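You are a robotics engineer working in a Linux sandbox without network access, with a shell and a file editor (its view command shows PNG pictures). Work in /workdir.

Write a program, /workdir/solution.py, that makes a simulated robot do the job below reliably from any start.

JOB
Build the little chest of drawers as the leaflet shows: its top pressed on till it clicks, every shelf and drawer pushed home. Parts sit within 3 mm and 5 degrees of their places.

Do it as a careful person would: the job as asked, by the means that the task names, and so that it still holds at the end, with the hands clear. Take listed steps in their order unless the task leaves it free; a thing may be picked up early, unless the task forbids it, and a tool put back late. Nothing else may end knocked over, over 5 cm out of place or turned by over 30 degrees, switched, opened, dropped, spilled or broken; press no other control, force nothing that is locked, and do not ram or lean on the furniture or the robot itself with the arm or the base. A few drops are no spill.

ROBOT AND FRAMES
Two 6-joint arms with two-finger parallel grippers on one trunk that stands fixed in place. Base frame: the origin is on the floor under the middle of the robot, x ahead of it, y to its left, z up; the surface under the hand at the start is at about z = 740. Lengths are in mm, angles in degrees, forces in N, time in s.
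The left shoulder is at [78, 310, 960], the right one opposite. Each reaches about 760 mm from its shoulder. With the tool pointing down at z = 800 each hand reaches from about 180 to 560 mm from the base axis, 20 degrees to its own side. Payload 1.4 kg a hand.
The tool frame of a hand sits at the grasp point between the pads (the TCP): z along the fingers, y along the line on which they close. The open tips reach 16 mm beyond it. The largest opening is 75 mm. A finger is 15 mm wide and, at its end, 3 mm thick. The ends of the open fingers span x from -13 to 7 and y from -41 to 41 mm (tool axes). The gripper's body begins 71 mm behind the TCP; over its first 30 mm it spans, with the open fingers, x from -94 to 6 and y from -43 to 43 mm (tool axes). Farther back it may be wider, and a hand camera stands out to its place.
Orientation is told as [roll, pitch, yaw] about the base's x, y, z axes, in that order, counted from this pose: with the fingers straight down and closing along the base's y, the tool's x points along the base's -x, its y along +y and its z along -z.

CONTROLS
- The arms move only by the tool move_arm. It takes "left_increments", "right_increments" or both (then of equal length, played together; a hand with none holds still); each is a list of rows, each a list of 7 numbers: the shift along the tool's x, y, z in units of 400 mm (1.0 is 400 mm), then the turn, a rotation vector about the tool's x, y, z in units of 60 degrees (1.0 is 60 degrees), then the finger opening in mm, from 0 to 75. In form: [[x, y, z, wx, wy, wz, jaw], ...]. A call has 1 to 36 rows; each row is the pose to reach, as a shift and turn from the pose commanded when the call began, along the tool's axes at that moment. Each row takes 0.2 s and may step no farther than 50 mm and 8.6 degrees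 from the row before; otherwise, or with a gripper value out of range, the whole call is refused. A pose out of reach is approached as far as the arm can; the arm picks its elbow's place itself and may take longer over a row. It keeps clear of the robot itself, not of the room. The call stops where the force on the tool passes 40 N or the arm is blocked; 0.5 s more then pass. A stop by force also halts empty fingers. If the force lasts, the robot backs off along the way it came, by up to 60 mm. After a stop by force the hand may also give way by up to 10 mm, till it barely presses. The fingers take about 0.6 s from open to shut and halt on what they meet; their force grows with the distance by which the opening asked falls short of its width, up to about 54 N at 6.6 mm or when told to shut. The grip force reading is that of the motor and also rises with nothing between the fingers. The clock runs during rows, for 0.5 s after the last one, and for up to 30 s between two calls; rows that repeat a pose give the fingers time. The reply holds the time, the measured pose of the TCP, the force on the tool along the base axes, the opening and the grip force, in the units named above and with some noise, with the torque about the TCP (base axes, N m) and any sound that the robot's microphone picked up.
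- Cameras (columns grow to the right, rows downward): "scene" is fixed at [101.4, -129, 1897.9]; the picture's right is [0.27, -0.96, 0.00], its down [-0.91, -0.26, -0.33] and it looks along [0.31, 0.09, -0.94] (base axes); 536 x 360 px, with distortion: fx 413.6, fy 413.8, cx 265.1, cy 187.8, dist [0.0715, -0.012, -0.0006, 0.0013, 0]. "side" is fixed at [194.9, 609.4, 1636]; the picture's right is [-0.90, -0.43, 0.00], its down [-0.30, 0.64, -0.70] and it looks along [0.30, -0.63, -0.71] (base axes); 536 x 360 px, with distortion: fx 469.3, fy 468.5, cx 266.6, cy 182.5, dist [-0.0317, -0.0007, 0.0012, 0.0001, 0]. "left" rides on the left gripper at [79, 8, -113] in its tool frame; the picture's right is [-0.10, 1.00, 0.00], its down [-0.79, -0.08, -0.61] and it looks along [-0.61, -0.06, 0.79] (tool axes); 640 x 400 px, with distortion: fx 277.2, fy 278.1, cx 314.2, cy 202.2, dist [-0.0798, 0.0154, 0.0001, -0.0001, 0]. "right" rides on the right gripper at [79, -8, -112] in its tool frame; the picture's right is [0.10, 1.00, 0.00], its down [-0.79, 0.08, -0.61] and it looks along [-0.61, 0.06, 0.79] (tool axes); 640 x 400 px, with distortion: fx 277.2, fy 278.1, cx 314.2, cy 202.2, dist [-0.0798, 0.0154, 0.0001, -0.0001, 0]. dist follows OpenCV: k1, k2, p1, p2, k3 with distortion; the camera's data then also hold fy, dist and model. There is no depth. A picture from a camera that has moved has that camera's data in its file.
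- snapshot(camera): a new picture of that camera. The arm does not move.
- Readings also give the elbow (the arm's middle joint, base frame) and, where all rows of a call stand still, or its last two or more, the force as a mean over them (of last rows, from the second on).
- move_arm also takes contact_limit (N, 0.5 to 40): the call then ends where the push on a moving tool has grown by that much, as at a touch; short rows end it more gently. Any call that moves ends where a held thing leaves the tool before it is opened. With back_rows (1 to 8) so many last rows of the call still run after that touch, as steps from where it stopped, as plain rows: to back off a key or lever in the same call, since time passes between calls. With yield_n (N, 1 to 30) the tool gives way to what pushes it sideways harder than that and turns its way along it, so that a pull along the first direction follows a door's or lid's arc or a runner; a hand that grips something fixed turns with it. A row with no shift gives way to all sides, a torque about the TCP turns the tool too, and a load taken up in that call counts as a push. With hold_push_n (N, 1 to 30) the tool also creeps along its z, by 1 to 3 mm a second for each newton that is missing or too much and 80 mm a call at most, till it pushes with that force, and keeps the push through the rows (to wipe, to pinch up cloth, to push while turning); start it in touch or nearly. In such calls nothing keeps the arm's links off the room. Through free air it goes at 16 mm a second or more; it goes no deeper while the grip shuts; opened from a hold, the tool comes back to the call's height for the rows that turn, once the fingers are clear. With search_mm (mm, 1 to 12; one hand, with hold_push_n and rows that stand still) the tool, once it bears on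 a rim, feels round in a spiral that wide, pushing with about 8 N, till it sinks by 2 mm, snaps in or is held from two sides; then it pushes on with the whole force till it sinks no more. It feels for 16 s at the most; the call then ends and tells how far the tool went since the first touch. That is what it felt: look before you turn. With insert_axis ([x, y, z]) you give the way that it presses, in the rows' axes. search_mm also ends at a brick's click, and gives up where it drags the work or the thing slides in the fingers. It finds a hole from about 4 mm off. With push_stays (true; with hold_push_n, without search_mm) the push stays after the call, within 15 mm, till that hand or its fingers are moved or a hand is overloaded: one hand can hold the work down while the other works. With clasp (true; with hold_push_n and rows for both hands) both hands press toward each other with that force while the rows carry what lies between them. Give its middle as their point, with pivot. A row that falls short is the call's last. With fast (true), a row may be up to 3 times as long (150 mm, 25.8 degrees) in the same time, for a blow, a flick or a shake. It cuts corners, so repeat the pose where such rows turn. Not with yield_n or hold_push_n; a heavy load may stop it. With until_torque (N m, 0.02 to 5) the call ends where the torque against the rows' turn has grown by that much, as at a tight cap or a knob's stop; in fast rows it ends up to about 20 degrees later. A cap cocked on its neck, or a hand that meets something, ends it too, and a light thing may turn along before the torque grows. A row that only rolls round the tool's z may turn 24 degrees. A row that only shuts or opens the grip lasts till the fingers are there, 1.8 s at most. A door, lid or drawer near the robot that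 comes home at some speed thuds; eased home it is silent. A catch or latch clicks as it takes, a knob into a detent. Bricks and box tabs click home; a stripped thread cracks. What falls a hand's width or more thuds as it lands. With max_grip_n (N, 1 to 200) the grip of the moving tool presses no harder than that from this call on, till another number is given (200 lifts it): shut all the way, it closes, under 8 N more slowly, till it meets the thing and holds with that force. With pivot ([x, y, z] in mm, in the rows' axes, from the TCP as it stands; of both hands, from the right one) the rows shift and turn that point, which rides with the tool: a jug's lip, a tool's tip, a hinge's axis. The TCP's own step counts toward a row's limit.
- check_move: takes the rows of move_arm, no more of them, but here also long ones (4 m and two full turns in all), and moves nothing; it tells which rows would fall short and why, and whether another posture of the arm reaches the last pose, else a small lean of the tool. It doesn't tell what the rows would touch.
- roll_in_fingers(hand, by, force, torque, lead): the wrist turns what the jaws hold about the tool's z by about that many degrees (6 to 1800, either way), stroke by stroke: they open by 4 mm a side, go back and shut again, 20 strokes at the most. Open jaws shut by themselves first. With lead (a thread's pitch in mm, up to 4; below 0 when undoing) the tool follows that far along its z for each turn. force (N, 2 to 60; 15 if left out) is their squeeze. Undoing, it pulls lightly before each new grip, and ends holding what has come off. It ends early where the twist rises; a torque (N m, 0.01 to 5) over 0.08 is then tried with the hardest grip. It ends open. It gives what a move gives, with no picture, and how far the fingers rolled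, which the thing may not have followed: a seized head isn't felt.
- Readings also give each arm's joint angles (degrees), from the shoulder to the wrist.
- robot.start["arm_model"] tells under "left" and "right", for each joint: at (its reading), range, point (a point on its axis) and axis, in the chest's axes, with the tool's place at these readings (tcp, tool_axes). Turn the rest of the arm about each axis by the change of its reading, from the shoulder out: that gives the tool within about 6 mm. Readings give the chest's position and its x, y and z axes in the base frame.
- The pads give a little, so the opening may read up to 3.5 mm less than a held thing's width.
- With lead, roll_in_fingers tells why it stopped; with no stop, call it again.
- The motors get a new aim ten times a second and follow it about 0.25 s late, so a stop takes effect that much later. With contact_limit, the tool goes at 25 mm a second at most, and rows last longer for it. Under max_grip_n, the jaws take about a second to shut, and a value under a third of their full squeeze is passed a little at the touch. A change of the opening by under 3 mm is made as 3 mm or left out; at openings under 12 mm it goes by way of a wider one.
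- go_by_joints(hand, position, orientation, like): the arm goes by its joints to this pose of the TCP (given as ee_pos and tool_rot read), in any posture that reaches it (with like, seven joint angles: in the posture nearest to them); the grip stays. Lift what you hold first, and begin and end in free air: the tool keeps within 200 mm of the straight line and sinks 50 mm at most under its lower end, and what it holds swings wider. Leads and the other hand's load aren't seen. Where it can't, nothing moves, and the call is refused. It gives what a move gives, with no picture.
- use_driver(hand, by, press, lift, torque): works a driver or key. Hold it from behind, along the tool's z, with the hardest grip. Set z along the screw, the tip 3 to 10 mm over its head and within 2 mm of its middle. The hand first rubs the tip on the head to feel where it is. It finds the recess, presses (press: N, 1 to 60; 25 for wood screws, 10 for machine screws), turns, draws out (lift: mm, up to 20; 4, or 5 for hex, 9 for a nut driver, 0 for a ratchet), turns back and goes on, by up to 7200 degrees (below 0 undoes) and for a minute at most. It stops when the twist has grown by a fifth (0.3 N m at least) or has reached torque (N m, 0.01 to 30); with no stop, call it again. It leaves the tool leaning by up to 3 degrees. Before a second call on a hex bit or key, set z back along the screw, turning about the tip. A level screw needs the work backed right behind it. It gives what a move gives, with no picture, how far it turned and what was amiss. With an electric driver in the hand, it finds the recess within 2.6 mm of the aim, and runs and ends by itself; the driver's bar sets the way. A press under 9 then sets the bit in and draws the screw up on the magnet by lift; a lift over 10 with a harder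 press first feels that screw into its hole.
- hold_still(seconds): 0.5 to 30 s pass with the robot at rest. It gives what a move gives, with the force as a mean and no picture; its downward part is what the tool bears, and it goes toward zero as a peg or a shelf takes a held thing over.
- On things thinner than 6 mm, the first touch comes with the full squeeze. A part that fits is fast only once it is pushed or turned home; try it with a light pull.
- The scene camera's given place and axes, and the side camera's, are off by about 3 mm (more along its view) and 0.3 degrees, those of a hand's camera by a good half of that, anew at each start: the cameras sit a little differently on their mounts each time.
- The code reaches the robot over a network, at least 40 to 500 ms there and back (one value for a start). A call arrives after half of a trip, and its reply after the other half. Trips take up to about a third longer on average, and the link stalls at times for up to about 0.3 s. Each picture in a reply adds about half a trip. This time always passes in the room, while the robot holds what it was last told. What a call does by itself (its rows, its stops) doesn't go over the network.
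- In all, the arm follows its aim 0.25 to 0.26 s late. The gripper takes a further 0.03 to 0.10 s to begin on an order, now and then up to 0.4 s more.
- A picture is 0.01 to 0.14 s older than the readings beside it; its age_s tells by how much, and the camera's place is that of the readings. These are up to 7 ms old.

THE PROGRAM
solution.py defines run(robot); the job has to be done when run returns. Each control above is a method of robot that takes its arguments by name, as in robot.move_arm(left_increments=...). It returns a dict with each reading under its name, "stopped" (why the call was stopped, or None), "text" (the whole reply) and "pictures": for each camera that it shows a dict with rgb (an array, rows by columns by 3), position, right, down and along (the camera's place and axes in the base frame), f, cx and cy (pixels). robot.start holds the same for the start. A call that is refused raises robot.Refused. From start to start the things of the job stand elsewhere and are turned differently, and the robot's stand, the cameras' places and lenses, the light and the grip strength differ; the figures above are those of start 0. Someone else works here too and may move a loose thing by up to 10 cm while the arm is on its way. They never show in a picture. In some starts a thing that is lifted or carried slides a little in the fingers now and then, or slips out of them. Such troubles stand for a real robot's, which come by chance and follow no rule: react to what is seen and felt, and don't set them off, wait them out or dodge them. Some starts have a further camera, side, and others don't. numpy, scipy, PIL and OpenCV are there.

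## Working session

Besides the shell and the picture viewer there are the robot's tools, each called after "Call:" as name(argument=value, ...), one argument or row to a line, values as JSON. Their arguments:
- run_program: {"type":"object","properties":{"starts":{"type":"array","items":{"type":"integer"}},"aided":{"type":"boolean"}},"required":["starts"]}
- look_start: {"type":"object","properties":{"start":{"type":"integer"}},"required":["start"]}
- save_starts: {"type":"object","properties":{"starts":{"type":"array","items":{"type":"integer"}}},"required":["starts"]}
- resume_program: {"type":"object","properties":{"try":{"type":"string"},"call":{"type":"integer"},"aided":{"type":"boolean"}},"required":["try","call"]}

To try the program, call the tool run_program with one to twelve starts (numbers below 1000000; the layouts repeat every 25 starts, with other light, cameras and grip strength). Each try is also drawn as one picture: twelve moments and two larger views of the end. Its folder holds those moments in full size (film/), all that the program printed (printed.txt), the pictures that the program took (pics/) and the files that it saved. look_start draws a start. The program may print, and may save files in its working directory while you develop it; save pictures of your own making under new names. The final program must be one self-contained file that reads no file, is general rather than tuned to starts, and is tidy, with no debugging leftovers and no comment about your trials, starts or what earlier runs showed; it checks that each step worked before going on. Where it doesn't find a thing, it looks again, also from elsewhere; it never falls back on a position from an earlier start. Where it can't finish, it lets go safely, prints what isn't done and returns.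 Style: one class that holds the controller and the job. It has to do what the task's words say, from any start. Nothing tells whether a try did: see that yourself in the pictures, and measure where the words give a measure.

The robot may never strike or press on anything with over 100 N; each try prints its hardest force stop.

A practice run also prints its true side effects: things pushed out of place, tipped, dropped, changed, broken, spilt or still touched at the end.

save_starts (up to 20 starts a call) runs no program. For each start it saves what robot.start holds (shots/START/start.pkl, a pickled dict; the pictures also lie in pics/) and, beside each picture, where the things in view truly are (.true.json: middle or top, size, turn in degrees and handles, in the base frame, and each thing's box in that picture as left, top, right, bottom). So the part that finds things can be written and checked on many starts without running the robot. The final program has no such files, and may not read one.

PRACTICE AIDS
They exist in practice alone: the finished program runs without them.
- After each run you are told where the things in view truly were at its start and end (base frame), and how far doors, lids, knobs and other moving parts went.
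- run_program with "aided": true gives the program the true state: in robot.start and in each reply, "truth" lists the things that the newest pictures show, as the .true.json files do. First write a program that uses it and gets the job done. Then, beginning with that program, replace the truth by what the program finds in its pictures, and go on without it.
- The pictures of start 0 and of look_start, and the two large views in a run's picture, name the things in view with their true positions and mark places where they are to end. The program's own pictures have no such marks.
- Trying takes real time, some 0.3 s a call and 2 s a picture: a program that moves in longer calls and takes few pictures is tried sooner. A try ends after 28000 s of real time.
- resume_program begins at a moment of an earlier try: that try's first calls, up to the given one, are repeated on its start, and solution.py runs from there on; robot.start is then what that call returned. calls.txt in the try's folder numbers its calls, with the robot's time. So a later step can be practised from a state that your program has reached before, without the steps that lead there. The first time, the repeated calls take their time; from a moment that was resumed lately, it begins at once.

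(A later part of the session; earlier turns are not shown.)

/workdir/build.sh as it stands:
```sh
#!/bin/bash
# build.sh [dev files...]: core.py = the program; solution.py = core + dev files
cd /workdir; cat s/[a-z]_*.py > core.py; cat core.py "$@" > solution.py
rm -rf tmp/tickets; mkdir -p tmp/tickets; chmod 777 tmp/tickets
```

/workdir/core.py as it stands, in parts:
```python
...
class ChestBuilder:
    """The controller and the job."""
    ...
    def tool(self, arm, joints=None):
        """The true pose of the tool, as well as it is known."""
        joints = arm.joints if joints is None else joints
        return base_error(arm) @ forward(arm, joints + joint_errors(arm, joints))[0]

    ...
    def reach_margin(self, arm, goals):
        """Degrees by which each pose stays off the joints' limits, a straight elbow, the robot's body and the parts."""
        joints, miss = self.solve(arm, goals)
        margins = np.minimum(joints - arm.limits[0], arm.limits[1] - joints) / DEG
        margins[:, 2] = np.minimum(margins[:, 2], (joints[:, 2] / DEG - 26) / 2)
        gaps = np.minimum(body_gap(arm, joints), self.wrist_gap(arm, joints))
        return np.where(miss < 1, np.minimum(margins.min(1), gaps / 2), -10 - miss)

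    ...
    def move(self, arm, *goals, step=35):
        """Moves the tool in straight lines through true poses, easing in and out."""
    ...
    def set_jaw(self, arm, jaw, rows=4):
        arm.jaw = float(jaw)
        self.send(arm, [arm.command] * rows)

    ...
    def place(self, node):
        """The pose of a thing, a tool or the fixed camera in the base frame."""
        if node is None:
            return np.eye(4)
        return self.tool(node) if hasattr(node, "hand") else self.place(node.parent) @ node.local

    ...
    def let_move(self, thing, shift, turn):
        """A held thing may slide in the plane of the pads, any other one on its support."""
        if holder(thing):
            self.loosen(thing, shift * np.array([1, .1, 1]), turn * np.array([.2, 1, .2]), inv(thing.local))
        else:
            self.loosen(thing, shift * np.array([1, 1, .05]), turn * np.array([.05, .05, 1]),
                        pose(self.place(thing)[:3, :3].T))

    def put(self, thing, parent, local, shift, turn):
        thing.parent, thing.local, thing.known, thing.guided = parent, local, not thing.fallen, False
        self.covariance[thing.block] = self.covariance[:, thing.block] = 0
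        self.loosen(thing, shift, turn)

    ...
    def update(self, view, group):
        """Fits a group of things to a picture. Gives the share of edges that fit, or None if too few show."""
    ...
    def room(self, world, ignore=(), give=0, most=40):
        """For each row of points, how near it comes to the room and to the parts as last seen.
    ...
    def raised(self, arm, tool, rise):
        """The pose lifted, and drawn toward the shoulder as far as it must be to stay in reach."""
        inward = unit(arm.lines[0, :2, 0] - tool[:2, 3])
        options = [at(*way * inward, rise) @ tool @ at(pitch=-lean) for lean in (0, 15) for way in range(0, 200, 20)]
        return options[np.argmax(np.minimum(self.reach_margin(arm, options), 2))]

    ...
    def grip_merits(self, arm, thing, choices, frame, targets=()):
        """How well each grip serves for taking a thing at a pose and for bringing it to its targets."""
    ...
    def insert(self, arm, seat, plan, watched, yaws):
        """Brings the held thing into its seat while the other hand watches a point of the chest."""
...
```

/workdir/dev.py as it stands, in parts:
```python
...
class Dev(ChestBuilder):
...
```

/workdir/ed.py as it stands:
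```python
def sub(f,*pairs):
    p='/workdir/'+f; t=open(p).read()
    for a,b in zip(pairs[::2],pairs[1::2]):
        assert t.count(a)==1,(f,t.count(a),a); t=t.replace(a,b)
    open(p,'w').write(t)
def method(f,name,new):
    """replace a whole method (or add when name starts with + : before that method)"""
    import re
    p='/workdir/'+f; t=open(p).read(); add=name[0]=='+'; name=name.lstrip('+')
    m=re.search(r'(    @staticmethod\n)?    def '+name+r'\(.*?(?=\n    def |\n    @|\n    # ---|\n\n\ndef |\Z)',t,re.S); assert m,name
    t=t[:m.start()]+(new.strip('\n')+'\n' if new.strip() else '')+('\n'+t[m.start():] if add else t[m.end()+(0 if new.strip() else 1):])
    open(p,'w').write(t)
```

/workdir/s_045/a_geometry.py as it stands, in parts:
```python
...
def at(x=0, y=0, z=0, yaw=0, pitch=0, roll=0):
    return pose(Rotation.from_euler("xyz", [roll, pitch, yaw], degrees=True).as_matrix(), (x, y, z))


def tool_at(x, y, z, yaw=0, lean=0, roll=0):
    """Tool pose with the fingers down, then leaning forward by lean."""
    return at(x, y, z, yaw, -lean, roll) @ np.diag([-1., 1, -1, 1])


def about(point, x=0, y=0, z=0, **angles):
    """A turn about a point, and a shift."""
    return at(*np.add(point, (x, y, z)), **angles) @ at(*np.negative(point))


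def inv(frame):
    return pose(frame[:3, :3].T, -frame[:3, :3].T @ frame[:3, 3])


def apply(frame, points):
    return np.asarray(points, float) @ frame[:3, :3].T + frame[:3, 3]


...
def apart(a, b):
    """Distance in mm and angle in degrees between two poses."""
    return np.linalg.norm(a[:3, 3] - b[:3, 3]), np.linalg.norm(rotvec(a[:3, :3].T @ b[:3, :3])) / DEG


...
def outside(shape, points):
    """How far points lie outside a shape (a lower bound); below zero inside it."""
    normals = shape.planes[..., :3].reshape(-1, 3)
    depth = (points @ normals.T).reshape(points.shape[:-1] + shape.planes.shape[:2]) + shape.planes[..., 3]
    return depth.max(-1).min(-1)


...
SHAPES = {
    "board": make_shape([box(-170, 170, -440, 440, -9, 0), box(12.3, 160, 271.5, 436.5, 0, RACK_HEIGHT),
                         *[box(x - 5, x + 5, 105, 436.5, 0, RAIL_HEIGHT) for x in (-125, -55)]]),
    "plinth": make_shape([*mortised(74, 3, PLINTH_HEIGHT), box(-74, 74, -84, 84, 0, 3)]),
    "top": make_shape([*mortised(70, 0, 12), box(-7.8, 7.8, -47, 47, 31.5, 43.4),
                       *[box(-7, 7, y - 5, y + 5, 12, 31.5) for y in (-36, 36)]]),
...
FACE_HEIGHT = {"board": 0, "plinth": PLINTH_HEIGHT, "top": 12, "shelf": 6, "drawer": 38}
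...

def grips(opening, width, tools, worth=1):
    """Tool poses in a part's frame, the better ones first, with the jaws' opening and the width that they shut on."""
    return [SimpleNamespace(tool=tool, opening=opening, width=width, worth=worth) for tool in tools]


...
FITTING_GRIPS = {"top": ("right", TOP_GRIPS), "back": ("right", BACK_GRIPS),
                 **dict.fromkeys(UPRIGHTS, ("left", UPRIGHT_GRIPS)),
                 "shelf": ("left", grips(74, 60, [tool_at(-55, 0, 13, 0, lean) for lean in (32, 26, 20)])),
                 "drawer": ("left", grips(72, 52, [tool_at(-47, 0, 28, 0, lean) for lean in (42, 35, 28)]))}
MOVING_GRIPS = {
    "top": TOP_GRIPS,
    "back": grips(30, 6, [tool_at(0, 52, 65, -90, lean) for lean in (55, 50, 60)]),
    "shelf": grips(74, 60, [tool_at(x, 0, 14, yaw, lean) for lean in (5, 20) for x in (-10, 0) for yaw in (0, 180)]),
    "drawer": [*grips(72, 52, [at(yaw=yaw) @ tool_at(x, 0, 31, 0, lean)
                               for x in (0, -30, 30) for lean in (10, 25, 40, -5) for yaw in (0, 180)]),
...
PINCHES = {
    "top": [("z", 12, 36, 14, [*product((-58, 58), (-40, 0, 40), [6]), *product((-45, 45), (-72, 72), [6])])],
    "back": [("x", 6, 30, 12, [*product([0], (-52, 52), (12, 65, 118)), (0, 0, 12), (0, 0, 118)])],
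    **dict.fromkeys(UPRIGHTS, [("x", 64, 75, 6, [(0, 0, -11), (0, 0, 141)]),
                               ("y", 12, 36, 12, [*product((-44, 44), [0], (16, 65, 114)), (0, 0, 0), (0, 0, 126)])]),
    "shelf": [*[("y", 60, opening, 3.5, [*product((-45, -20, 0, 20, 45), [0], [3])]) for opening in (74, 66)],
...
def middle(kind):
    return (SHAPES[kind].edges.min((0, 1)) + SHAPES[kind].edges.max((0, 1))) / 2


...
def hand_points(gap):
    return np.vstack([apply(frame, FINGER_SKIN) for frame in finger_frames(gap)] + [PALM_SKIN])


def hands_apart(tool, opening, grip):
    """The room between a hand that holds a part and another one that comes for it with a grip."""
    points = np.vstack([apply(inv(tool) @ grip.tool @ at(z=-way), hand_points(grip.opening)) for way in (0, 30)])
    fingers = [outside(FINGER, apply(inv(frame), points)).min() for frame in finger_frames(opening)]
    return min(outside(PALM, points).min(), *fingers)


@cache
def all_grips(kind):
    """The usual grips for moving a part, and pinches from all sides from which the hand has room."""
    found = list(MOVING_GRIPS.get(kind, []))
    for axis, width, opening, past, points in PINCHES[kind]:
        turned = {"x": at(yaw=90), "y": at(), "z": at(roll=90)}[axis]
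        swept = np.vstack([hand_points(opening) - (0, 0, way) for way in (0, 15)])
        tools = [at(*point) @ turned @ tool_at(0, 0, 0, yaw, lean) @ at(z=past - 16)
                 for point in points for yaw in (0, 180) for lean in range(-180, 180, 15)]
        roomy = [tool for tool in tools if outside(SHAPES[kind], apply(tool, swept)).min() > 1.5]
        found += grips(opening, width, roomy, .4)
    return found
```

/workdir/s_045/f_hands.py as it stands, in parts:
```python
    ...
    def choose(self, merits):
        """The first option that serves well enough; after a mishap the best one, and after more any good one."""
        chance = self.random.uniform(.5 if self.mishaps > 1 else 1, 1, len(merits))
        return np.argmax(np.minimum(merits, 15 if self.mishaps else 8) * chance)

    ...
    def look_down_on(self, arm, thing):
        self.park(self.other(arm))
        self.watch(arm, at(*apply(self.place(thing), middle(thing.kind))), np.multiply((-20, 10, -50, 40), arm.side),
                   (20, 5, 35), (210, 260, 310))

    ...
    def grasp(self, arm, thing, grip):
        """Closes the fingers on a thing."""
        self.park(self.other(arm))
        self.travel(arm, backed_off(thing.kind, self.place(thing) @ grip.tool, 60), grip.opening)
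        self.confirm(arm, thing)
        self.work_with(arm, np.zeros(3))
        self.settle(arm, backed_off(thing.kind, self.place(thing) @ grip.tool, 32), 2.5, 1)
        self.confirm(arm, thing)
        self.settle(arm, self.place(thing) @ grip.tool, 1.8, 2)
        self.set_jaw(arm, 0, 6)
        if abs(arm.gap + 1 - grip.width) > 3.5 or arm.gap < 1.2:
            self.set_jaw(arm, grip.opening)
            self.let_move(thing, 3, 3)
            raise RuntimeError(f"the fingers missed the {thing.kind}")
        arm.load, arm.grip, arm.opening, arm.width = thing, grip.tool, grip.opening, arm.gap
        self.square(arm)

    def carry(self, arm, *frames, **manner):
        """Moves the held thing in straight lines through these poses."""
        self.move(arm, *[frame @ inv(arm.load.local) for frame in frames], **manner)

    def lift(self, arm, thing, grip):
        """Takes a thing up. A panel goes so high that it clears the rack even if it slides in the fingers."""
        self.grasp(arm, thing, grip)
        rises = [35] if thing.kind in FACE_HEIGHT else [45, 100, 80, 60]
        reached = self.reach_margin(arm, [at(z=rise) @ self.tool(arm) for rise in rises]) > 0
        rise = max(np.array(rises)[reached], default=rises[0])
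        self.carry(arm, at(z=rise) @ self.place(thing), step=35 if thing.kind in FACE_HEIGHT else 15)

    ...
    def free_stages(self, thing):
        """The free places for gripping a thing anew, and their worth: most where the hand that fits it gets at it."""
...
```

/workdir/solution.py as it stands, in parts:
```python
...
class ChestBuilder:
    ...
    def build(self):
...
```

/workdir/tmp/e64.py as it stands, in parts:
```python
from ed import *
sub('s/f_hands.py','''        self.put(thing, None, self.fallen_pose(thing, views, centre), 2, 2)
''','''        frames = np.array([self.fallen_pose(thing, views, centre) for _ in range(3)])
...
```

View /workdir/tmp/a.png

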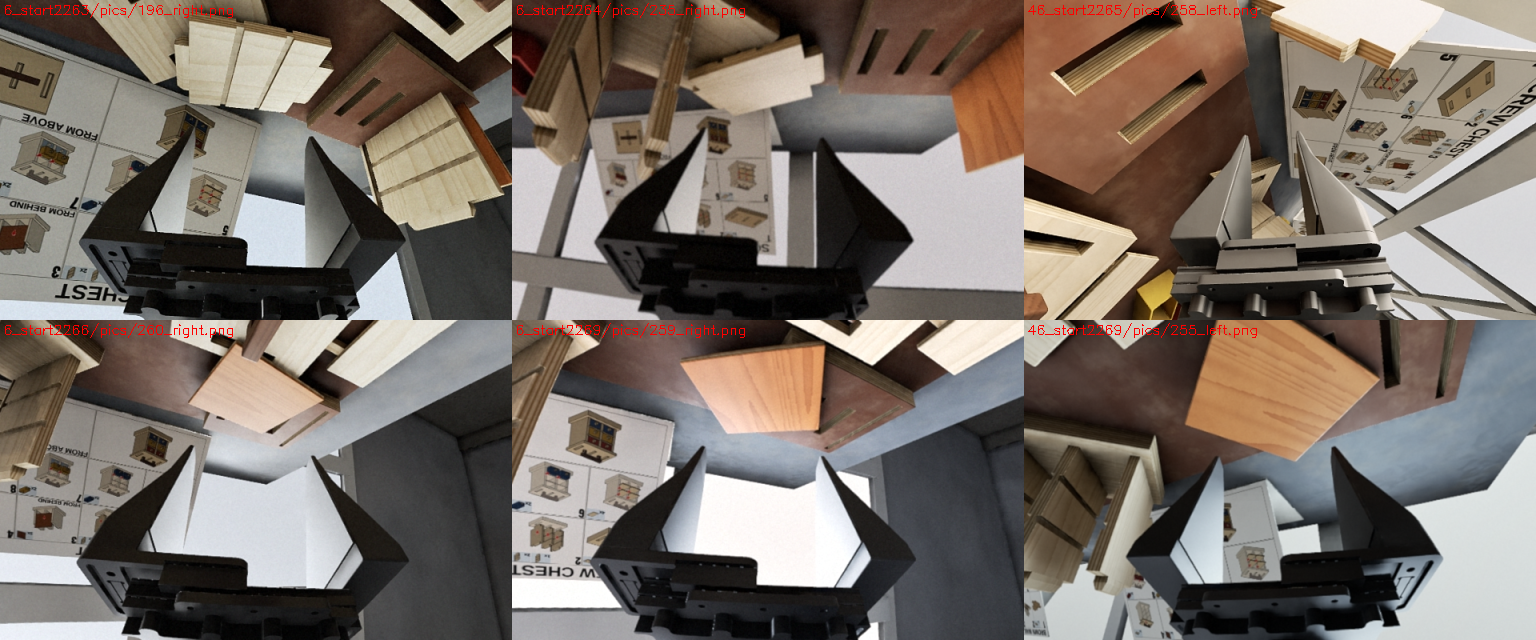

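```bash
cd /workdir; cat off.py | head -40; sed -n 1,110p s/a_geometry.py; cat > tmp/g1.py <<'EOF'
import sys; sys.path.insert(0,'/workdir'); sys.path.insert(0,'/workdir/tmp')
from off import *
def load_end(run):
    b=ChestBuilder.__new__(ChestBuilder); b.__dict__.update(pickle.loads(open(glob.glob('runs/%s/ck_end_*'%run)[0],'rb').read()))
    for t in b.things: t.shape=SHAPES[t.kind]
    return b
if __name__=='__main__':
  for run,kind in (('2263','divider'),('2264','left side'),('2265','left side'),('2266','back'),('2269','back')):
    b=load_end('046_start'+run); d=[t for t in b.things if t.kind==kind][0]; F=b.place(d)
    print(run,kind,d.known,apply(F,middle(kind)).round(),'up',F[2,:3].round(2))
    base=all_grips(kind)
    for slant in (0,12,-12,24,-24,36,-36):
        ch=[SimpleNamespace(tool=g.tool@at(z=8)@at(roll=slant)@at(z=-8),opening=g.opening,width=g.width,worth=1) for g in base]
        o=' slant %3d'%slant
        for arm in b.arms:
            m=b.grip_merits(arm,d,ch,F); k=m.argmax(); r=b.reach_margin(arm,F@np.array([g.tool for g in ch]))
            o+=' | %s best %.1f n>0 %d reach>0 %d w%d p%s z%s'%(arm.hand,m[k],(m>0).sum(),(r>0).sum(),ch[k].width,ch[k].tool[:3,3].round(),(F@ch[k].tool)[:3,2].round(1))
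        print(o,flush=True)
EOF
python tmp/g1.py
```

```text
import os; os.environ['OMP_NUM_THREADS']=os.environ['OPENBLAS_NUM_THREADS']='1'
import sys,pickle,time,json,glob; sys.path.insert(0,'/workdir')
from core import *
from mont import mont
cv2.setNumThreads(1)
np.set_printoptions(precision=2,suppress=True,linewidth=170)
class Fake:
    Refused=KeyError
    def __init__(s,start): s.start=start; s.pic=None
    def snapshot(s,camera): return {'pictures':{camera:s.pic or s.start['pictures'][camera]}}
def overlay(b,view,scale=1.5,crop=None,lines=True):
    im=cv2.resize((view.rgb[:,:,::-1]*255).astype(np.uint8),None,fx=scale,fy=scale,interpolation=cv2.INTER_CUBIC)
    if lines:
      m=b.stretches(view,[t for t in b.things if t.known])
      for o,uv in zip(m.owner,m.uv):
        p,q=(((uv+.5)*scale-.5)*16).round().astype(int); cv2.line(im,tuple(p),tuple(q),[(0,255,0),(255,0,255),(255,255,0)][o%3],1,cv2.LINE_AA,4)
    if view.name!='scene': im=im[::-1,::-1].copy()
    return im if crop is None else im[int(crop[1]*scale):int(crop[3]*scale),int(crop[0]*scale):int(crop[2]*scale)].copy()
def wrap(a): return (a+180)%360-180
"""Builds the little chest of drawers with two arms, guided by the cameras on the hands.

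One Kalman filter holds the pose of every part and the errors of both arms. Each picture updates
it by fitting the edges of the parts' models. Lengths are in mm. A part's frame has x toward the
back of the chest, y to the left and z up. A twist is (shift, rotation vector).
"""
from functools import cache
from itertools import product
from types import SimpleNamespace

import cv2
import numpy as np
from scipy.ndimage import gaussian_filter1d
from scipy.sparse.csgraph import dijkstra
from scipy.spatial import ConvexHull
from scipy.spatial.transform import Rotation

DEG = np.pi / 180
HANDS = ("left", "right")


# ---------------------------------------------------------------- poses

def pose(turn=np.eye(3), place=(0, 0, 0)):
    result = np.eye(4)
    result[:3, :3], result[:3, 3] = turn, place
    return result


def at(x=0, y=0, z=0, yaw=0, pitch=0, roll=0):
    return pose(Rotation.from_euler("xyz", [roll, pitch, yaw], degrees=True).as_matrix(), (x, y, z))


def tool_at(x, y, z, yaw=0, lean=0, roll=0):
    """Tool pose with the fingers down, then leaning forward by lean."""
    return at(x, y, z, yaw, -lean, roll) @ np.diag([-1., 1, -1, 1])


def about(point, x=0, y=0, z=0, **angles):
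    """A turn about a point, and a shift."""
    return at(*np.add(point, (x, y, z)), **angles) @ at(*np.negative(point))


def inv(frame):
    return pose(frame[:3, :3].T, -frame[:3, :3].T @ frame[:3, 3])


def apply(frame, points):
    return np.asarray(points, float) @ frame[:3, :3].T + frame[:3, 3]


def twisted(twist):
    return pose(cv2.Rodrigues(np.asarray(twist[3:], float))[0], twist[:3])


def rotvec(turn):
    return Rotation.from_matrix(turn).as_rotvec()


def skew(v):
    return np.array([[0, -v[2], v[1]], [v[2], 0, -v[0]], [-v[1], v[0], 0]])


def adjoint(frame):
    turn = frame[:3, :3]
    return np.block([[turn, skew(frame[:3, 3]) @ turn], [np.zeros((3, 3)), turn]])


def unit(v):
    return v / np.maximum(np.linalg.norm(v, axis=-1, keepdims=True), 1e-9)


def heading(frame):
    return np.arctan2(frame[1, 0], frame[0, 0]) / DEG


def apart(a, b):
    """Distance in mm and angle in degrees between two poses."""
    return np.linalg.norm(a[:3, 3] - b[:3, 3]), np.linalg.norm(rotvec(a[:3, :3].T @ b[:3, :3])) / DEG


def between(a, b, share):
    turn = rotvec(a[:3, :3].T @ b[:3, :3])
    return pose(a[:3, :3] @ cv2.Rodrigues(turn * share)[0], a[:3, 3] + share * (b[:3, 3] - a[:3, 3]))


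def eased(count):
    """Shares of a way, for rows that start and end gently."""
    shares = np.arange(1, count + 1) / count
    return shares - np.sin(2 * np.pi * shares) / (8 * np.pi)


def jostled(frames, shift, turn, random):
    """Each pose shifted and turned at random, by about so many mm and degrees along the base's axes."""
    result, size = frames.copy(), random.uniform(.3, 1.3, (len(frames), 1))
    turns = Rotation.from_rotvec(size * random.normal(0, turn, (len(frames), 3)), degrees=True)
    result[:, :3, :3] = turns.as_matrix() @ frames[:, :3, :3]
    result[:, :3, 3] += size * random.normal(0, shift, (len(frames), 3))
    return result


def root(covariance):
    values, vectors = np.linalg.eigh(covariance)
    return vectors * np.sqrt(np.maximum(values, 0))


# ---------------------------------------------------------------- shapes

def box(x0, x1, y0, y1, z0, z1):
    return np.array(list(product((x0, x1), (y0, y1), (z0, z1))), float)
2263 divider True [579. -31. 773.] up [-0.18  0.98  0.12]
 slant   0 | left best -2.1 n>0 0 reach>0 11 w12 p[-47.   0. 111.] z[ 0.8 -0.6 -0. ] | right best -0.2 n>0 0 reach>0 25 w12 p[-48.   0. 113.] z[ 1.  -0.1 -0.1]
 slant  12 | left best -0.6 n>0 0 reach>0 17 w12 p[-48.   2.  65.] z[ 0.9  0.1 -0.4] | right best -0.4 n>0 0 reach>0 11 w12 p[-3.  2. -2.] z[ 0.9 -0.4 -0.3]
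 slant -12 | left best -5.6 n>0 0 reach>0 9 w12 p[-46.   2.  13.] z[ 0.6 -0.8 -0.2] | right best -1.2 n>0 0 reach>0 18 w64 p[ -2.   5. 150.] z[-0.   0.8 -0.6]
 slant  24 | left best 1.6 n>0 1 reach>0 17 w12 p[-3.  3. -1.] z[ 0.8 -0.1 -0.5] | right best 6.0 n>0 1 reach>0 13 w12 p[-47.   3.  17.] z[ 0.7  0.3 -0.6]
 slant -24 | left best -5.6 n>0 0 reach>0 7 w12 p[42.  3. 14.] z[ 0.7 -0.6 -0.4] | right best 4.2 n>0 1 reach>0 20 w12 p[-46.   3.  18.] z[ 0.4  0.7 -0.6]
 slant  36 | left best 15.0 n>0 7 reach>0 19 w12 p[-46.   5.  15.] z[ 0.7 -0.2 -0.7] | right best 12.9 n>0 2 reach>0 19 w12 p[-46.   5.  17.] z[ 0.6  0.2 -0.7]
 slant -36 | left best -2.8 n>0 0 reach>0 7 w12 p[-45.   5.  14.] z[ 0.4 -0.7 -0.6] | right best 15.0 n>0 4 reach>0 22 w12 p[-46.   5.  17.] z[ 0.5  0.4 -0.7]
2264 left side True [601. -26. 773.] up [-0.17  0.98  0.14]
 slant   0 | left best -0.0 n>0 0 reach>0 9 w64 p[  0.   5. -20.] z[ 0.1 -0.9 -0.4] | right best -0.3 n>0 0 reach>0 22 w12 p[-48.   0.  65.] z[ 1.   0.2 -0.2]
 slant  12 | left best -0.5 n>0 0 reach>0 12 w12 p[-47.   2.  13.] z[ 0.8 -0.6 -0.2] | right best -1.3 n>0 0 reach>0 13 w12 p[ -2.  -2. 129.] z[0.3 0.9 0. ]
 slant -12 | left best -0.1 n>0 0 reach>0 9 w12 p[-46.   2.  13.] z[ 0.6 -0.8 -0.2] | right best -1.6 n>0 0 reach>0 18 w12 p[ -3.  -2. 128.] z[ 0.7  0.7 -0. ]
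 slant  24 | left best -0.3 n>0 0 reach>0 18 w12 p[-47.   3.  16.] z[ 0.8  0.1 -0.6] | right best -2.1 n>0 0 reach>0 11 w12 p[ 42.   3. 116.] z[ 0.4  0.7 -0.6]
 slant -24 | left best -4.3 n>0 0 reach>0 12 w12 p[-44.   3.  13.] z[ 0.1 -1.  -0.3] | right best -0.4 n>0 0 reach>0 17 w12 p[-46.   3.  63.] z[ 0.7 -0.6 -0.4]
 slant  36 | left best 3.9 n>0 4 reach>0 15 w12 p[-2.  5. -1.] z[ 0.7 -0.4 -0.6] | right best -0.3 n>0 0 reach>0 18 w12 p[-46.   5.  64.] z[ 0.7 -0.2 -0.7]
 slant -36 | left best -0.9 n>0 0 reach>0 14 w12 p[43.  5. 14.] z[ 0.5 -0.7 -0.5] | right best 2.8 n>0 1 reach>0 17 w12 p[-46.   5.  15.] z[ 0.7 -0.2 -0.7]
2265 left side True [639.   7. 796.] up [-0.21  0.7   0.68]
 slant   0 | left best 15.0 n>0 17 reach>0 27 w12 p[-46.   0.  68.] z[ 0.7 -0.2 -0.7] | right best 15.0 n>0 9 reach>0 30 w64 p[  0.   3. 151.] z[ 0.4  0.3 -0.8]
 slant  12 | left best 15.0 n>0 22 reach>0 31 w64 p[ -2.  -3. 150.] z[ 0.9  0.1 -0.5] | right best 15.0 n>0 12 reach>0 32 w64 p[ -2.   0. 151.] z[ 0.7  0.1 -0.7]
 slant -12 | left best 15.0 n>0 15 reach>0 31 w12 p[-46.  -2.  68.] z[ 0.8 -0.2 -0.5] | right best 15.0 n>0 11 reach>0 33 w64 p[  2.   3. 150.] z[ 0.4  0.5 -0.8]
 slant  24 | left best 15.0 n>0 21 reach>0 30 w64 p[ -3.   0. 150.] z[ 0.7 -0.1 -0.7] | right best 15.0 n>0 16 reach>0 31 w64 p[ -3.   0. 150.] z[ 0.7 -0.1 -0.7]
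 slant -24 | left best 15.0 n>0 17 reach>0 29 w12 p[-46.  -3.  68.] z[ 0.9 -0.2 -0.3] | right best 15.0 n>0 17 reach>0 27 w12 p[ 45.   3. 117.] z[ 0.2  0.5 -0.8]
 slant  36 | left best 15.0 n>0 8 reach>0 22 w64 p[ -5.   0. 149.] z[ 0.7 -0.3 -0.7] | right best 15.0 n>0 7 reach>0 20 w64 p[ -5.  -2. 149.] z[ 0.8 -0.3 -0.5]
 slant -36 | left best 15.0 n>0 7 reach>0 15 w12 p[-45.  -5. 116.] z[ 1.   0.1 -0.2] | right best 15.0 n>0 8 reach>0 18 w12 p[-45.  -5. 116.] z[ 1.   0.1 -0.2]
2266 back True [502. 156. 777.] up [1.   0.04 0.01]
 slant   0 | left best -0.9 n>0 0 reach>0 8 w6 p[  0. -49. 121.] z[ 0.8  0.6 -0. ] | right best -0.3 n>0 0 reach>0 9 w6 p[  0.  55. 121.] z[ 0.8  0.6 -0. ]
 slant  12 | left best -0.0 n>0 0 reach>0 17 w6 p[ 2. 56. 66.] z[ 1.   0.1 -0.2] | right best -2.9 n>0 0 reach>0 21 w6 p[  2.   1. 122.] z[ 0.4  0.9 -0.2]
 slant -12 | left best -5.2 n>0 0 reach>0 17 w6 p[ 2. 55.  9.] z[ 0.5 -0.8 -0.2] | right best -11.7 n>0 0 reach>0 21 w6 p[  2. -50. 121.] z[ 0.6  0.7 -0.2]
 slant  24 | left best 3.7 n>0 1 reach>0 31 w6 p[ 3. 55. 10.] z[ 0.7 -0.6 -0.4] | right best -2.3 n>0 0 reach>0 18 w6 p[  3.   1. 121.] z[ 0.4  0.8 -0.4]
 slant -24 | left best 4.3 n>0 4 reach>0 30 w6 p[ 3. 55. 10.] z[ 0.7 -0.6 -0.4] | right best -11.0 n>0 0 reach>0 19 w6 p[ 3. 55. 14.] z[ 0.8  0.3 -0.4]
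 slant  36 | left best 14.7 n>0 2 reach>0 31 w6 p[ 5. 54. 11.] z[ 0.7 -0.4 -0.6] | right best 13.5 n>0 2 reach>0 18 w6 p[  5. -50. 120.] z[ 0.6  0.5 -0.6]
 slant -36 | left best 15.0 n>0 7 reach>0 30 w6 p[ 5. 54. 11.] z[ 0.6 -0.5 -0.6] | right best 6.1 n>0 1 reach>0 15 w6 p[ 5. 54. 14.] z[ 0.6  0.5 -0.6]
2269 back True [499. 177. 774.] up [-1.  0.  0.]
 slant   0 | left best -5.5 n>0 0 reach>0 1 w6 p[  0.   4. 119.] z[ 0.3 -0.9 -0. ] | right best -5.6 n>0 0 reach>0 0 w6 p[ 0. 54.  9.] z[ 1.   0.1 -0. ]
 slant  12 | left best -2.9 n>0 0 reach>0 10 w6 p[-2.  2.  9.] z[ 1.   0.1 -0.2] | right best -0.9 n>0 0 reach>0 16 w6 p[ -2. -49.   9.] z[ 1.  -0.2 -0.2]
 slant -12 | left best -1.3 n>0 0 reach>0 14 w6 p[ -2. -51.   8.] z[ 0.9  0.3 -0.2] | right best -6.4 n>0 0 reach>0 19 w6 p[-2. 53. 61.] z[ 0.9  0.3 -0.2]
 slant  24 | left best 5.0 n>0 1 reach>0 22 w6 p[ -3. -51.   9.] z[ 0.9  0.3 -0.4] | right best 5.0 n>0 2 reach>0 13 w6 p[ -3. -51.   9.] z[ 0.9  0.3 -0.4]
 slant -24 | left best -0.1 n>0 0 reach>0 26 w6 p[-3.  2. 10.] z[ 0.9 -0.2 -0.4] | right best -8.4 n>0 0 reach>0 18 w6 p[ -3. -52.  62.] z[ 0.7  0.5 -0.4]
 slant  36 | left best 7.7 n>0 4 reach>0 25 w6 p[ -5. -51.  10.] z[ 0.8  0.3 -0.6] | right best 7.7 n>0 3 reach>0 13 w6 p[ -5. -51.  10.] z[ 0.8  0.3 -0.6]
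 slant -36 | left best -0.9 n>0 0 reach>0 33 w6 p[-5.  2. 12.] z[ 0.5 -0.7 -0.6] | right best -1.0 n>0 0 reach>0 16 w6 p[ -5. -51.  10.] z[ 0.8  0.3 -0.6]
```

```bash
cd /workdir; awk '/DROP /{p=1} p' runs/046_start2265/log.txt | grep -v "route\|settle" | cut -c1-200 | head -50; sed -n 272,298p s/d_seeing.py
```

```text
[171] DROP left [583.9, 119.8, 884.1] [-0.0, 0.0, 1.0]
[172] TEXT ['heard: thud']
[172] jaw l 25.50 25.60 0.00
[173] TROUBLE stand the left side the left side slipped
[179] look l  cam moved 1.3 0.17 board:83/74 plint:7/97 top:17/97 back:35/61 shelf3:30/83 lost:left 0.1s
[179] search left False [588.7, 115.9, 890.6] -10.18
[182] look l  cam moved 0.8 0.25 board:78/79 plint:35/76 top:191/80 right:2/80 divid:9/75 back:76/49 shelf0:29/95 shelf2:36/54 shelf3:11/86 b0:4/89 y0:39/73 r0:35/81 lost:left 0.1s
[182] search left False [588.7, 115.9, 890.6] -10.18
[184] look l  cam moved 0.5 0.17 board:84/68 plint:72/72 top:93/81 right:125/71 divid:91/75 back:39/59 shelf0:40/64 b1:9/82 y0:1/98 r1:2/65 lost:left 0.1s
[184] search left False [588.7, 115.9, 890.6] -10.18
[184] HUNT left 4 [728.2, 92.2, 805.0] -23.20 up [-10.0, -0.0, 0.2] 8s
[184] HUNT left 4 [728.2, 92.5, 805.2] -26.44 up [-10.0, -0.1, 0.2] 8s
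[184] HUNT left 4 [636.9, -4.4, 798.2] -72.35 up [-1.8, 7.9, 5.8] 7s
[186] look l  cam moved 0.9 0.13 board:30/67 plint:77/78 right:47/78 divid:168/73 left:109/47 lost: 0.4s
[186] grip l left w 12 1 [-46.0, 0.0, 70.0] [0.8, 0.0, -0.6] at [675.3, 22.7, 756.2] -73.02 up [-0.2, 0.8, 0.6]
[188] look l  cam moved 1.2 0.09 board:41/86 plint:11/83 top:84/56 divid:20/64 left:89/49 shelf0:11/95 shelf1:5/79 y1:1/37 lost: 0.3s
[190] look l  cam moved 1.3 0.08 board:43/86 plint:7/87 top:42/53 divid:7/65 left:101/29 shelf0:6/94 b1:1/90 lost: 0.4s
[193] jaw l 0 0.00 39.00
[194] jaw l 32 31.90 0.10
[194] TROUBLE stand the left side the fingers missed the left side
[195] grip l left w 12 1 [-46.0, 0.0, 70.0] [0.7, 0.0, -0.7] at [676.0, 22.1, 755.8] -73.11 up [-0.2, 0.8, 0.6]
[197] look l  cam moved 1.9 0.14 board:39/89 plint:7/75 top:66/62 divid:14/70 left:90/50 shelf0:24/50 shelf1:4/0 lost: 0.4s
[199] look l  cam moved 1.9 0.14 board:42/89 plint:5/95 top:32/72 divid:3/94 left:96/27 shelf0:16/72 b1:3/23 lost: 0.4s
[202] jaw l 0 0.00 40.30
[203] jaw l 32 31.90 0.00
[203] TROUBLE stand the left side the fingers missed the left side
[204] grip l left w 12 1 [-46.0, 0.0, 70.0] [0.7, 0.0, -0.7] at [676.4, 25.6, 755.8] -73.34 up [-0.2, 0.7, 0.6]
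[206] look l  cam moved 1.4 0.07 board:39/88 plint:11/88 top:72/62 divid:15/68 left:90/53 shelf0:25/59 shelf1:5/0 lost: 0.1s
[208] look l  cam moved 1.2 0.13 board:41/89 plint:5/96 top:33/67 divid:3/96 left:100/49 shelf0:12/64 b1:3/14 lost: 0.4s
[210] jaw l 0 0.00 40.20
[211] jaw l 32 31.90 0.00
[211] TROUBLE stand the left side the fingers missed the left side
[212] grip l left w 12 1 [-46.0, 0.0, 70.0] [0.7, 0.0, -0.7] at [677.4, 33.0, 755.6] -73.63 up [-0.2, 0.7, 0.6]
[214] look l  cam moved 1.7 0.04 board:39/87 plint:11/88 top:82/60 divid:12/72 left:91/52 shelf0:24/62 shelf1:4/1 y1:1/25 lost: 0.1s
[216] look l  cam moved 1.5 0.13 board:43/89 plint:7/94 top:47/64 divid:2/98 left:95/26 shelf0:8/92 b1:3/88 lost: 0.4s
[218] jaw l 0 0.00 40.20
[219] jaw l 32 31.90 0.10
[219] TROUBLE stand the left side the fingers missed the left side
[220] grip l left w 12 1 [-46.0, 0.0, 70.0] [0.7, 0.0, -0.7] at [677.1, 35.7, 755.6] -73.91 up [-0.2, 0.7, 0.7]
[222] look l  cam moved 1.5 0.09 board:41/86 plint:11/88 top:83/60 divid:12/73 left:90/51 shelf0:24/85 shelf1:4/0 y1:1/45 lost: 0.1s
[224] look l  cam moved 1.3 0.07 board:41/90 plint:6/91 top:45/64 divid:3/93 left:96/47 shelf0:10/79 b1:3/79 lost: 0.4s
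[226] jaw l 0 0.00 40.70
[227] jaw l 32 31.90 0.00
[227] TROUBLE stand the left side the fingers missed the left side
[228] grip l left w 12 1 [-46.0, 0.0, 70.0] [0.7, 0.0, -0.7] at [677.3, 33.8, 755.8] -74.24 up [-0.2, 0.7, 0.7]
[230] look l  cam moved 1.3 0.03 board:38/86 plint:8/88 top:79/65 divid:12/76 left:89/51 shelf0:30/65 shelf1:5/5 b1:2/97 y1:1/66 lost: 0.4s
[232] look l  cam moved 1.2 0.14 board:42/87 plint:4/96 top:39/72 divid:3/96 left:95/25 shelf0:16/74 b1:4/69 lost: 0.3s
[234] jaw l 0 0.00 40.20
[235] jaw l 32 31.90 0.10
[235] TROUBLE stand the left side the fingers missed the left side
            self.let_move(thing, 3 * scale, 2.5 * scale)
            enough = .5 if holder(thing) else .55 if anyhow else .42
            if self.fit(view, self.family(thing), max(support + .15, enough), 3):
                results.append((np.prod(self.agreement(thing)), self.belief()))
            self.restore(before)
            if results and (support >= .4 or not holder(thing)):
                break
        fitting, belief = max(results, key=lambda result: result[0], default=(0, before))
        if fitting > 1.2 * shown * support + 5:
            self.restore(belief)
        elif support < .25 and not holder(thing):
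            thing.known = False
            self.search(view, thing)

    def find_opening(self, view, drawer):
        """Weighs on which face of a drawer a rim is brighter than what lies within, and turns its frame to suit."""
        camera, frame = self.camera(view.name)[0], self.place(drawer)
        eye, flip = apply(inv(frame), camera[:3, 3]) - middle("drawer"), about(middle("drawer"), roll=180)
        points = apply(frame if eye[2] > 0 else frame @ flip, RIM_AND_WITHIN)
        local = apply(inv(camera), points)
        seen = (in_picture(view, local) & self.unhidden(camera[:3, 3], points, self.solids(view, drawer))).all(0)
        if drawer.support > .28 and seen.sum() > 8 and np.linalg.norm(eye) < min(4 * (abs(eye[2]) - 19), 450):
            rim, within = sample(view.rgb, pixels(view, local[:, seen])).mean(2) + .1
            drawer.rim += np.sign(eye[2]) * np.clip((np.median(rim / within) - 1.25) / .15, -1, 1)
        if drawer.rim < 0:
            self.put(drawer, drawer.parent, drawer.local @ flip, 1, 1)
        drawer.rim = min(abs(drawer.rim), 2)
```

```bash
cd /workdir; cat ed.py; cat > tmp/e65.py <<'EOF'
from ed import *
sub('s/a_geometry.py','''def grips(opening, width, tools, worth=1):
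    """Tool poses in a part's frame, the better ones first, with the jaws' opening and the width that they shut on."""
    return [SimpleNamespace(tool=tool, opening=opening, width=width, worth=worth) for tool in tools]
''','''def grips(opening, width, tools, worth=1, slant=np.eye(4)):
    """Tool poses in a part's frame, the better ones first, with the jaws' opening and the width that they shut on.

    The jaws may come at a slant to the faces. The part then swings square between them as it is lifted.
    """
    return [SimpleNamespace(tool=tool @ slant, squared=tool, opening=opening, width=width, worth=worth)
            for tool in tools]
''')
sub('s/a_geometry.py','''def all_grips(kind):
    """The usual grips for moving a part, and pinches from all sides from which the hand has room."""
    found = list(MOVING_GRIPS.get(kind, []))
    for axis, width, opening, past, points in PINCHES[kind]:
        turned = {"x": at(yaw=90), "y": at(), "z": at(roll=90)}[axis]
        swept = np.vstack([hand_points(opening) - (0, 0, way) for way in (0, 15)])
        tools = [at(*point) @ turned @ tool_at(0, 0, 0, yaw, lean) @ at(z=past - 16)
                 for point in points for yaw in (0, 180) for lean in range(-180, 180, 15)]
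        roomy = [tool for tool in tools if outside(SHAPES[kind], apply(tool, swept)).min() > 1.5]
        found += grips(opening, width, roomy, .4)
    return found
''','''def all_grips(kind, slants=(0,)):
    """The usual grips for moving a part, and pinches at these slants from all sides from which the hand has room."""
    found = list(MOVING_GRIPS.get(kind, []))
    for (axis, width, opening, past, points), angle in product(PINCHES[kind], slants):
        turned, slant = {"x": at(yaw=90), "y": at(), "z": at(roll=90)}[axis], about((0, 0, 7), roll=angle)
        opening = min(opening + abs(angle) / 5, 75)
        swept = apply(slant, np.vstack([hand_points(opening) - (0, 0, way) for way in (0, 15)]))
        tools = [at(*point) @ turned @ tool_at(0, 0, 0, yaw, lean) @ at(z=past - 16)
                 for point in points for yaw in (0, 180) for lean in range(-180, 180, 15)]
        roomy = [tool for tool in tools if outside(SHAPES[kind], apply(tool, swept)).min() > 1.5]
        found += grips(opening, width, roomy, .4, slant)
    return found
''')
sub('s/f_hands.py','''        self.set_jaw(arm, 0, 6)
        if abs(arm.gap + 1 - grip.width) > 3.5 or arm.gap < 1.2:
            self.set_jaw(arm, grip.opening)
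            self.let_move(thing, 3, 3)
            raise RuntimeError(f"the fingers missed the {thing.kind}")
        arm.load, arm.grip, arm.opening, arm.width = thing, grip.tool, grip.opening, arm.gap
''','''        self.set_jaw(arm, 0, 6)
        if apart(grip.tool, grip.squared)[1] > 1 and arm.gap > 1.2:
            self.move(arm, self.raised(arm, self.tool(arm), 85), step=8)
            self.put(thing, None, self.tool(arm) @ inv(grip.squared), 3, 3)
        if abs(arm.gap + 1 - grip.width) > 3.5 or arm.gap < 1.2:
            if thing.tumbled and self.mishaps > 1 and not thing.parent:
                thing.known, thing.fallen = False, True
            self.set_jaw(arm, grip.opening)
            self.let_move(thing, 3, 3)
            raise RuntimeError(f"the fingers missed the {thing.kind}")
        arm.load, arm.grip, arm.opening, arm.width = thing, grip.squared, grip.opening, arm.gap
''')
method('s/f_hands.py','pick_up','''    def grip_options(self, thing, choices):
        """Merit, arm and grip for lifting a thing. They count for more if it can then be staged or passed on."""
        hand, fitting = FITTING_GRIPS[thing.kind]
        stages, worths = self.free_stages(thing)
        for arm in self.arms * bool(choices):
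            merits = np.minimum(self.grip_merits(arm, thing, choices, self.place(thing)), 10)
            for number in np.argsort(-merits, kind="stable")[:min((merits > 0).sum(), 60)]:
                grip, future = choices[number], [2]
                if thing.kind not in FACE_HEIGHT:
                    future += [10 * (arm.hand != hand and hands_apart(grip.squared, grip.opening, fitting[0]) > 2)]
                elif len(stages):
                    future += list(np.minimum(self.reach_margin(arm, at(z=15) @ stages @ grip.squared), 10) * worths)
                yield min(merits[number], max(future)) + .05 * merits[number], arm, grip

    def pick_up(self, thing):
        """Lifts a thing with either hand: by a usual grip, else by a pinch, or at last by a slanting one."""
        options = list(self.grip_options(thing, MOVING_GRIPS.get(thing.kind)))
        for slants, enough in (((0,), 3 if self.mishaps < 3 else np.inf), ((26, -26, 36, -36), 1)):
            if max([option[0] for option in options], default=0) <= enough:
                options += self.grip_options(thing, all_grips(thing.kind, slants))
        if not options:
            for arm in self.arms:
                self.look_down_on(arm, thing)
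            raise RuntimeError(f"no hand can get at the {thing.kind}")
        _, arm, grip = options[self.choose(np.array([option[0] for option in options]) * .75)]
        self.lift(arm, thing, grip)
''')
EOF
PYTHONPATH=$PYTHONPATH:. python tmp/e65.py; awk 'length>120{print FILENAME": "FNR}' s/*.py; ./build.sh; cat > tmp/g2.py <<'EOF'
import sys; sys.path.insert(0,'/workdir'); sys.path.insert(0,'/workdir/tmp')
from g1 import *
for run,kind in (('2263','divider'),('2264','left side'),('2266','back'),('2269','back')):
    b=load_end('046_start'+run); d=[t for t in b.things if t.kind==kind][0]; F=b.place(d); t=time.time()
    o=sorted(b.grip_options(d,all_grips(kind,(26,-26,36,-36))),key=lambda o:-o[0])
    print(run,kind,len(all_grips(kind,(26,-26,36,-36))),len(o),'%.0fs'%(time.time()-t))
    for m,a,g in o[:4]: print('   %.1f'%m,a.hand,g.width,g.opening,g.tool[:3,3].round(),(F@g.tool)[:3,2].round(2),(F@g.tool)[:3,1].round(2))
EOF
python tmp/g2.py; for r in 2263 2264 2266 2269; do grep -n "DROP \|slipped\|CHECKPOINT end" runs/046_start$r/log.txt | cut -c1-100; done
```

```text
def sub(f,*pairs):
    p='/workdir/'+f; t=open(p).read()
    for a,b in zip(pairs[::2],pairs[1::2]):
        assert t.count(a)==1,(f,t.count(a),a); t=t.replace(a,b)
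    open(p,'w').write(t)
def method(f,name,new):
    """replace a whole method (or add when name starts with + : before that method)"""
    import re
    p='/workdir/'+f; t=open(p).read(); add=name[0]=='+'; name=name.lstrip('+')
    m=re.search(r'(    @staticmethod\n)?    def '+name+r'\(.*?(?=\n    def |\n    @|\n    # ---|\n\n\ndef |\Z)',t,re.S); assert m,name
    t=t[:m.start()]+(new.strip('\n')+'\n' if new.strip() else '')+('\n'+t[m.start():] if add else t[m.end()+(0 if new.strip() else 1):])
    open(p,'w').write(t)
2263 divider 440 12 2s
   2.3 left 12 43.2 [-47.   4.  16.] [ 0.69  0.05 -0.72] [0.69 0.23 0.69]
   2.3 left 12 43.2 [-47.   4.  15.] [ 0.71 -0.16 -0.69] [0.7  0.08 0.71]
   2.3 right 12 43.2 [-47.   4.  17.] [ 0.63  0.25 -0.74] [0.64 0.37 0.67]
   2.3 right 12 43.2 [-47.   4.  16.] [ 0.69  0.05 -0.72] [0.69 0.23 0.69]
2264 left side 354 1 2s
   2.3 left 12 43.2 [-45.   4.  14.] [ 0.46 -0.7  -0.55] [ 0.51 -0.3   0.81]
2266 back 483 11 1s
   6.3 left 6 37.2 [ 4. 55. 11.] [ 0.7  -0.35 -0.62] [ 0.56 -0.25  0.79]
   6.3 left 6 37.2 [ 4. 54. 10.] [ 0.43 -0.67 -0.6 ] [-0.36  0.48 -0.8 ]
   6.3 left 6 37.2 [ 4. 54. 11.] [ 0.59 -0.53 -0.61] [-0.48  0.38 -0.79]
   6.3 left 6 37.2 [ 4. 55. 11.] [ 0.7  -0.35 -0.62] [-0.56  0.25 -0.79]
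2269 back 483 7 0s
   6.3 left 6 35.2 [ -3. -51.   9.] [ 0.84  0.31 -0.44] [0.41 0.15 0.9 ]
   6.3 left 6 37.2 [ -4. -51.   9.] [ 0.76  0.28 -0.59] [0.55 0.2  0.81]
   2.3 right 6 35.2 [ -3. -51.   9.] [ 0.84  0.31 -0.44] [0.41 0.15 0.9 ]
   2.3 right 6 37.2 [ -4. -51.   9.] [ 0.76  0.28 -0.59] [0.55 0.2  0.81]
135:[108] DROP divid [563.5, 76.7, 876.3] [-0.0, 0.0, 1.0]
137:[110] TROUBLE stand the divider the divider slipped
198:[160] CHECKPOINT end real 437 wait 220 cpu 69
177:[146] DROP left [576.0, 80.6, 877.9] [-0.0, 0.0, 1.0]
179:[148] TROUBLE stand the left side the left side slipped
243:[200] CHECKPOINT end real 467 wait 263 cpu 75
208:[169] DROP back [531.4, 223.7, 852.8] [-0.0, 0.0, 1.0]
210:[171] TROUBLE slide the back down the back slipped
276:[224] CHECKPOINT end real 514 wait 298 cpu 82
206:[166] DROP back [448.6, 141.1, 847.9] [0.0, 0.1, 1.0]
208:[168] TROUBLE slide the back down the back slipped
274:[221] CHECKPOINT end real 505 wait 298 cpu 79
```

```bash
cd /workdir; cat > tmp/x_res.py <<'EOF'
RESUME = '/workdir/runs/CK'
def script(b):
    b.stepno -= 1; n = 7 - b.stepno
    import itertools
    steps = Dev.steps; Dev.steps = lambda s: itertools.islice(steps(s), n)
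    for t in b.things: t.shape = SHAPES[t.kind]
    b.build()
    for line in open('log.txt'):
        if 'TROUBLE' in line: print(line.strip())
EOF
cat > res.sh <<'EOF'
#!/bin/bash
cd /workdir; ck=$(cd runs; ls $1/ck_end_*); sed "s|CK|$ck|" tmp/x_res.py > tmp/x_now.py; ./build.sh dev.py tmp/x_now.py; python -c "import ast;ast.parse(open('solution.py').read())"; echo $ck; tail -1 runs/$1/calls.txt
EOF
chmod +x res.sh; ./res.sh 046_start2269
```

```text
046_start2269/ck_end_221.pkl
221 589.1 s move_arm
```

Call:
resume_program(
  try="046_start2269",
  call=221,
  aided=true,
)

```text
start 2269: the program ran to its end; ended at 719 s after 47 calls; force stops 0; side effects: none; picture: runs/047_start2269/film.png
truly, at the start (base frame, mm): chest side middle [506.0, 278.0, 833.0], turned -90.0 degrees; chest divider middle [500.0, 234.0, 833.0], turned -90.0 degrees; chest side middle [506.0, 190.0, 833.0], turned -90.0 degrees; chest back panel middle [500.0, 317.0, 820.0], turned 0.0 degrees; chest shelf middle [325.0, 300.0, 761.0], turned -90.0 degrees; chest shelf middle [325.0, 214.0, 761.0], turned -90.0 degrees; chest shelf middle [325.0, 128.0, 761.0], turned -90.0 degrees; chest shelf middle [325.0, 42.0, 761.0], turned -90.0 degrees; blue screw drawer middle [288.0, -147.0, 768.0], turned -172.0 degrees; blue screw drawer middle [480.0, -249.0, 768.0], turned -78.0 degrees; yellow screw drawer middle [332.0, -260.0, 768.0], turned -90.0 degrees; yellow screw drawer middle [496.0, -455.0, 768.0], turned -157.0 degrees; red screw drawer middle [349.0, -506.0, 768.0], turned -9.0 degrees; red screw drawer middle [354.0, -363.0, 768.0], turned -68.0 degrees; chest top middle [495.0, 77.0, 771.0], turned 0.0 degrees; chest plinth middle [480.0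, -110.0, 761.0], turned -90.0 degrees
truly, at the end (base frame, mm): chest side middle [542.0, -46.0, 835.0], turned -134.0 degrees; chest divider middle [491.0, -90.0, 835.0], turned -134.0 degrees; chest side middle [450.0, -141.0, 835.0], turned -134.0 degrees; chest back panel middle [536.0, -132.0, 838.0], turned -134.0 degrees; chest shelf middle [325.0, 300.0, 761.0], turned -90.0 degrees; chest shelf middle [325.0, 214.0, 761.0], turned -90.0 degrees; chest shelf middle [325.0, 128.0, 761.0], turned -90.0 degrees; chest shelf middle [325.0, 42.0, 761.0], turned -90.0 degrees; blue screw drawer middle [288.0, -147.0, 768.0], turned -172.0 degrees; blue screw drawer middle [480.0, -249.0, 768.0], turned -78.0 degrees; yellow screw drawer middle [333.0, -260.0, 768.0], turned -90.0 degrees; yellow screw drawer middle [496.0, -455.0, 768.0], turned -157.0 degrees; red screw drawer middle [349.0, -506.0, 768.0], turned -9.0 degrees; red screw drawer middle [354.0, -363.0, 768.0], turned -68.0 degrees; chest top middle [324.0, 171.0, 786.0], turned 0.0 degrees; hinge box middle [310.0, -735.0, 748.0], turned -6.0 degrees
```

```bash
cd /workdir; grep -v "route\|settle" runs/047_start2269/log.txt | cut -c1-190 | head -24; ./res.sh 046_start2263
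```

```text
[221] STEP slide the back down
[221] grip l back w 6 0.40 [-3.1, -51.1, 8.8] [0.4, -0.2, 0.9] at [445.9, 139.7, 774.5] 116.67 up [-1.0, 0.0, 0.0]
[223] look l  cam moved 1.7 0.23 board:14/55 plint:10/89 top:46/81 left:9/73 back:54/78 shelf0:26/43 lost: 0.2s
[225] look l  cam moved 2.1 0.16 board:15/44 plint:6/95 top:52/76 back:61/80 shelf0:15/50 lost: 0.1s
[227] jaw l 0 6.10 53.50
[229] HANDOVER l back
[232] look r  cam moved 0.6 0.26 board:67/72 plint:28/80 top:41/78 right:47/65 divid:14/45 back:70/74 shelf3:12/85 b0:43/64 y0:22/75 y1:37/76 r1:31/61 lost: 0.1s
[232] grip r back w 6 1 [0.0, -35.0, 122.0] [0.0, 0.9, -0.4] at [325.1, 53.4, 940.2] -171.70 up [-0.2, -0.9, -0.5]
[234] look r  cam moved 2.9 0.24 board:68/68 plint:17/82 top:103/80 right:7/51 divid:116/53 left:109/61 back:47/57 shelf0:30/79 shelf1:13/55 shelf2:2/17 shelf3:5/64 b1:10/84 lost: 0.1s
[236] look r  cam moved 1.5 0.13 board:70/68 plint:18/90 top:108/80 right:7/35 divid:118/56 left:124/63 back:55/56 shelf0:33/78 shelf1:14/49 shelf2:2/5 shelf3:4/74 b1:10/83 lost: 0.1s
[238] jaw r 0 5.30 52.80
[239] jaw l 45.20 45.10 0.00
[241] look l  cam moved 2.3 0.15 board:3/85 right:28/68 divid:8/65 back:40/63 r0:11/68 lost: 0.1s
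[241] handed 3s
[245] look r  cam moved 1.1 0.10 board:21/89 left:27/49 back:56/63 shelf3:10/83 lost: 0.1s
[247] look l  cam moved 1.5 0.10 board:12/90 plint:4/64 right:97/66 divid:66/59 left:81/63 back:38/62 b0:30/76 y0:30/78 y1:37/72 r0:40/64 r1:63/65 lost: 0.1s
[249] look r  cam moved 1.2 0.11 board:24/82 top:9/92 left:50/51 back:57/63 shelf3:15/84 lost: 0.1s
[250] look l  cam moved 0.2 0.04 board:12/90 plint:4/75 right:97/67 divid:66/59 left:80/65 back:46/80 b0:30/78 y0:30/80 y1:37/73 r0:40/64 r1:64/64 lost: 0.1s
[250]   support back 0.70
[250]   offset back [1.1, 2.0, -0.6]
[253] look r  cam moved 1.7 0.10 board:24/80 top:10/92 left:51/54 back:57/63 shelf3:14/88 lost: 0.1s
[254] look l  cam moved 0.4 0.05 board:13/90 plint:4/88 right:98/66 divid:65/57 left:79/65 back:47/81 b0:31/79 y0:30/80 y1:37/76 r0:40/64 r1:64/65 lost: 0.1s
[254]   support back 0.70
[254]   offset back [0.4, -0.2, -2.0]
046_start2263/ck_end_160.pkl
160 479.1 s move_arm
```

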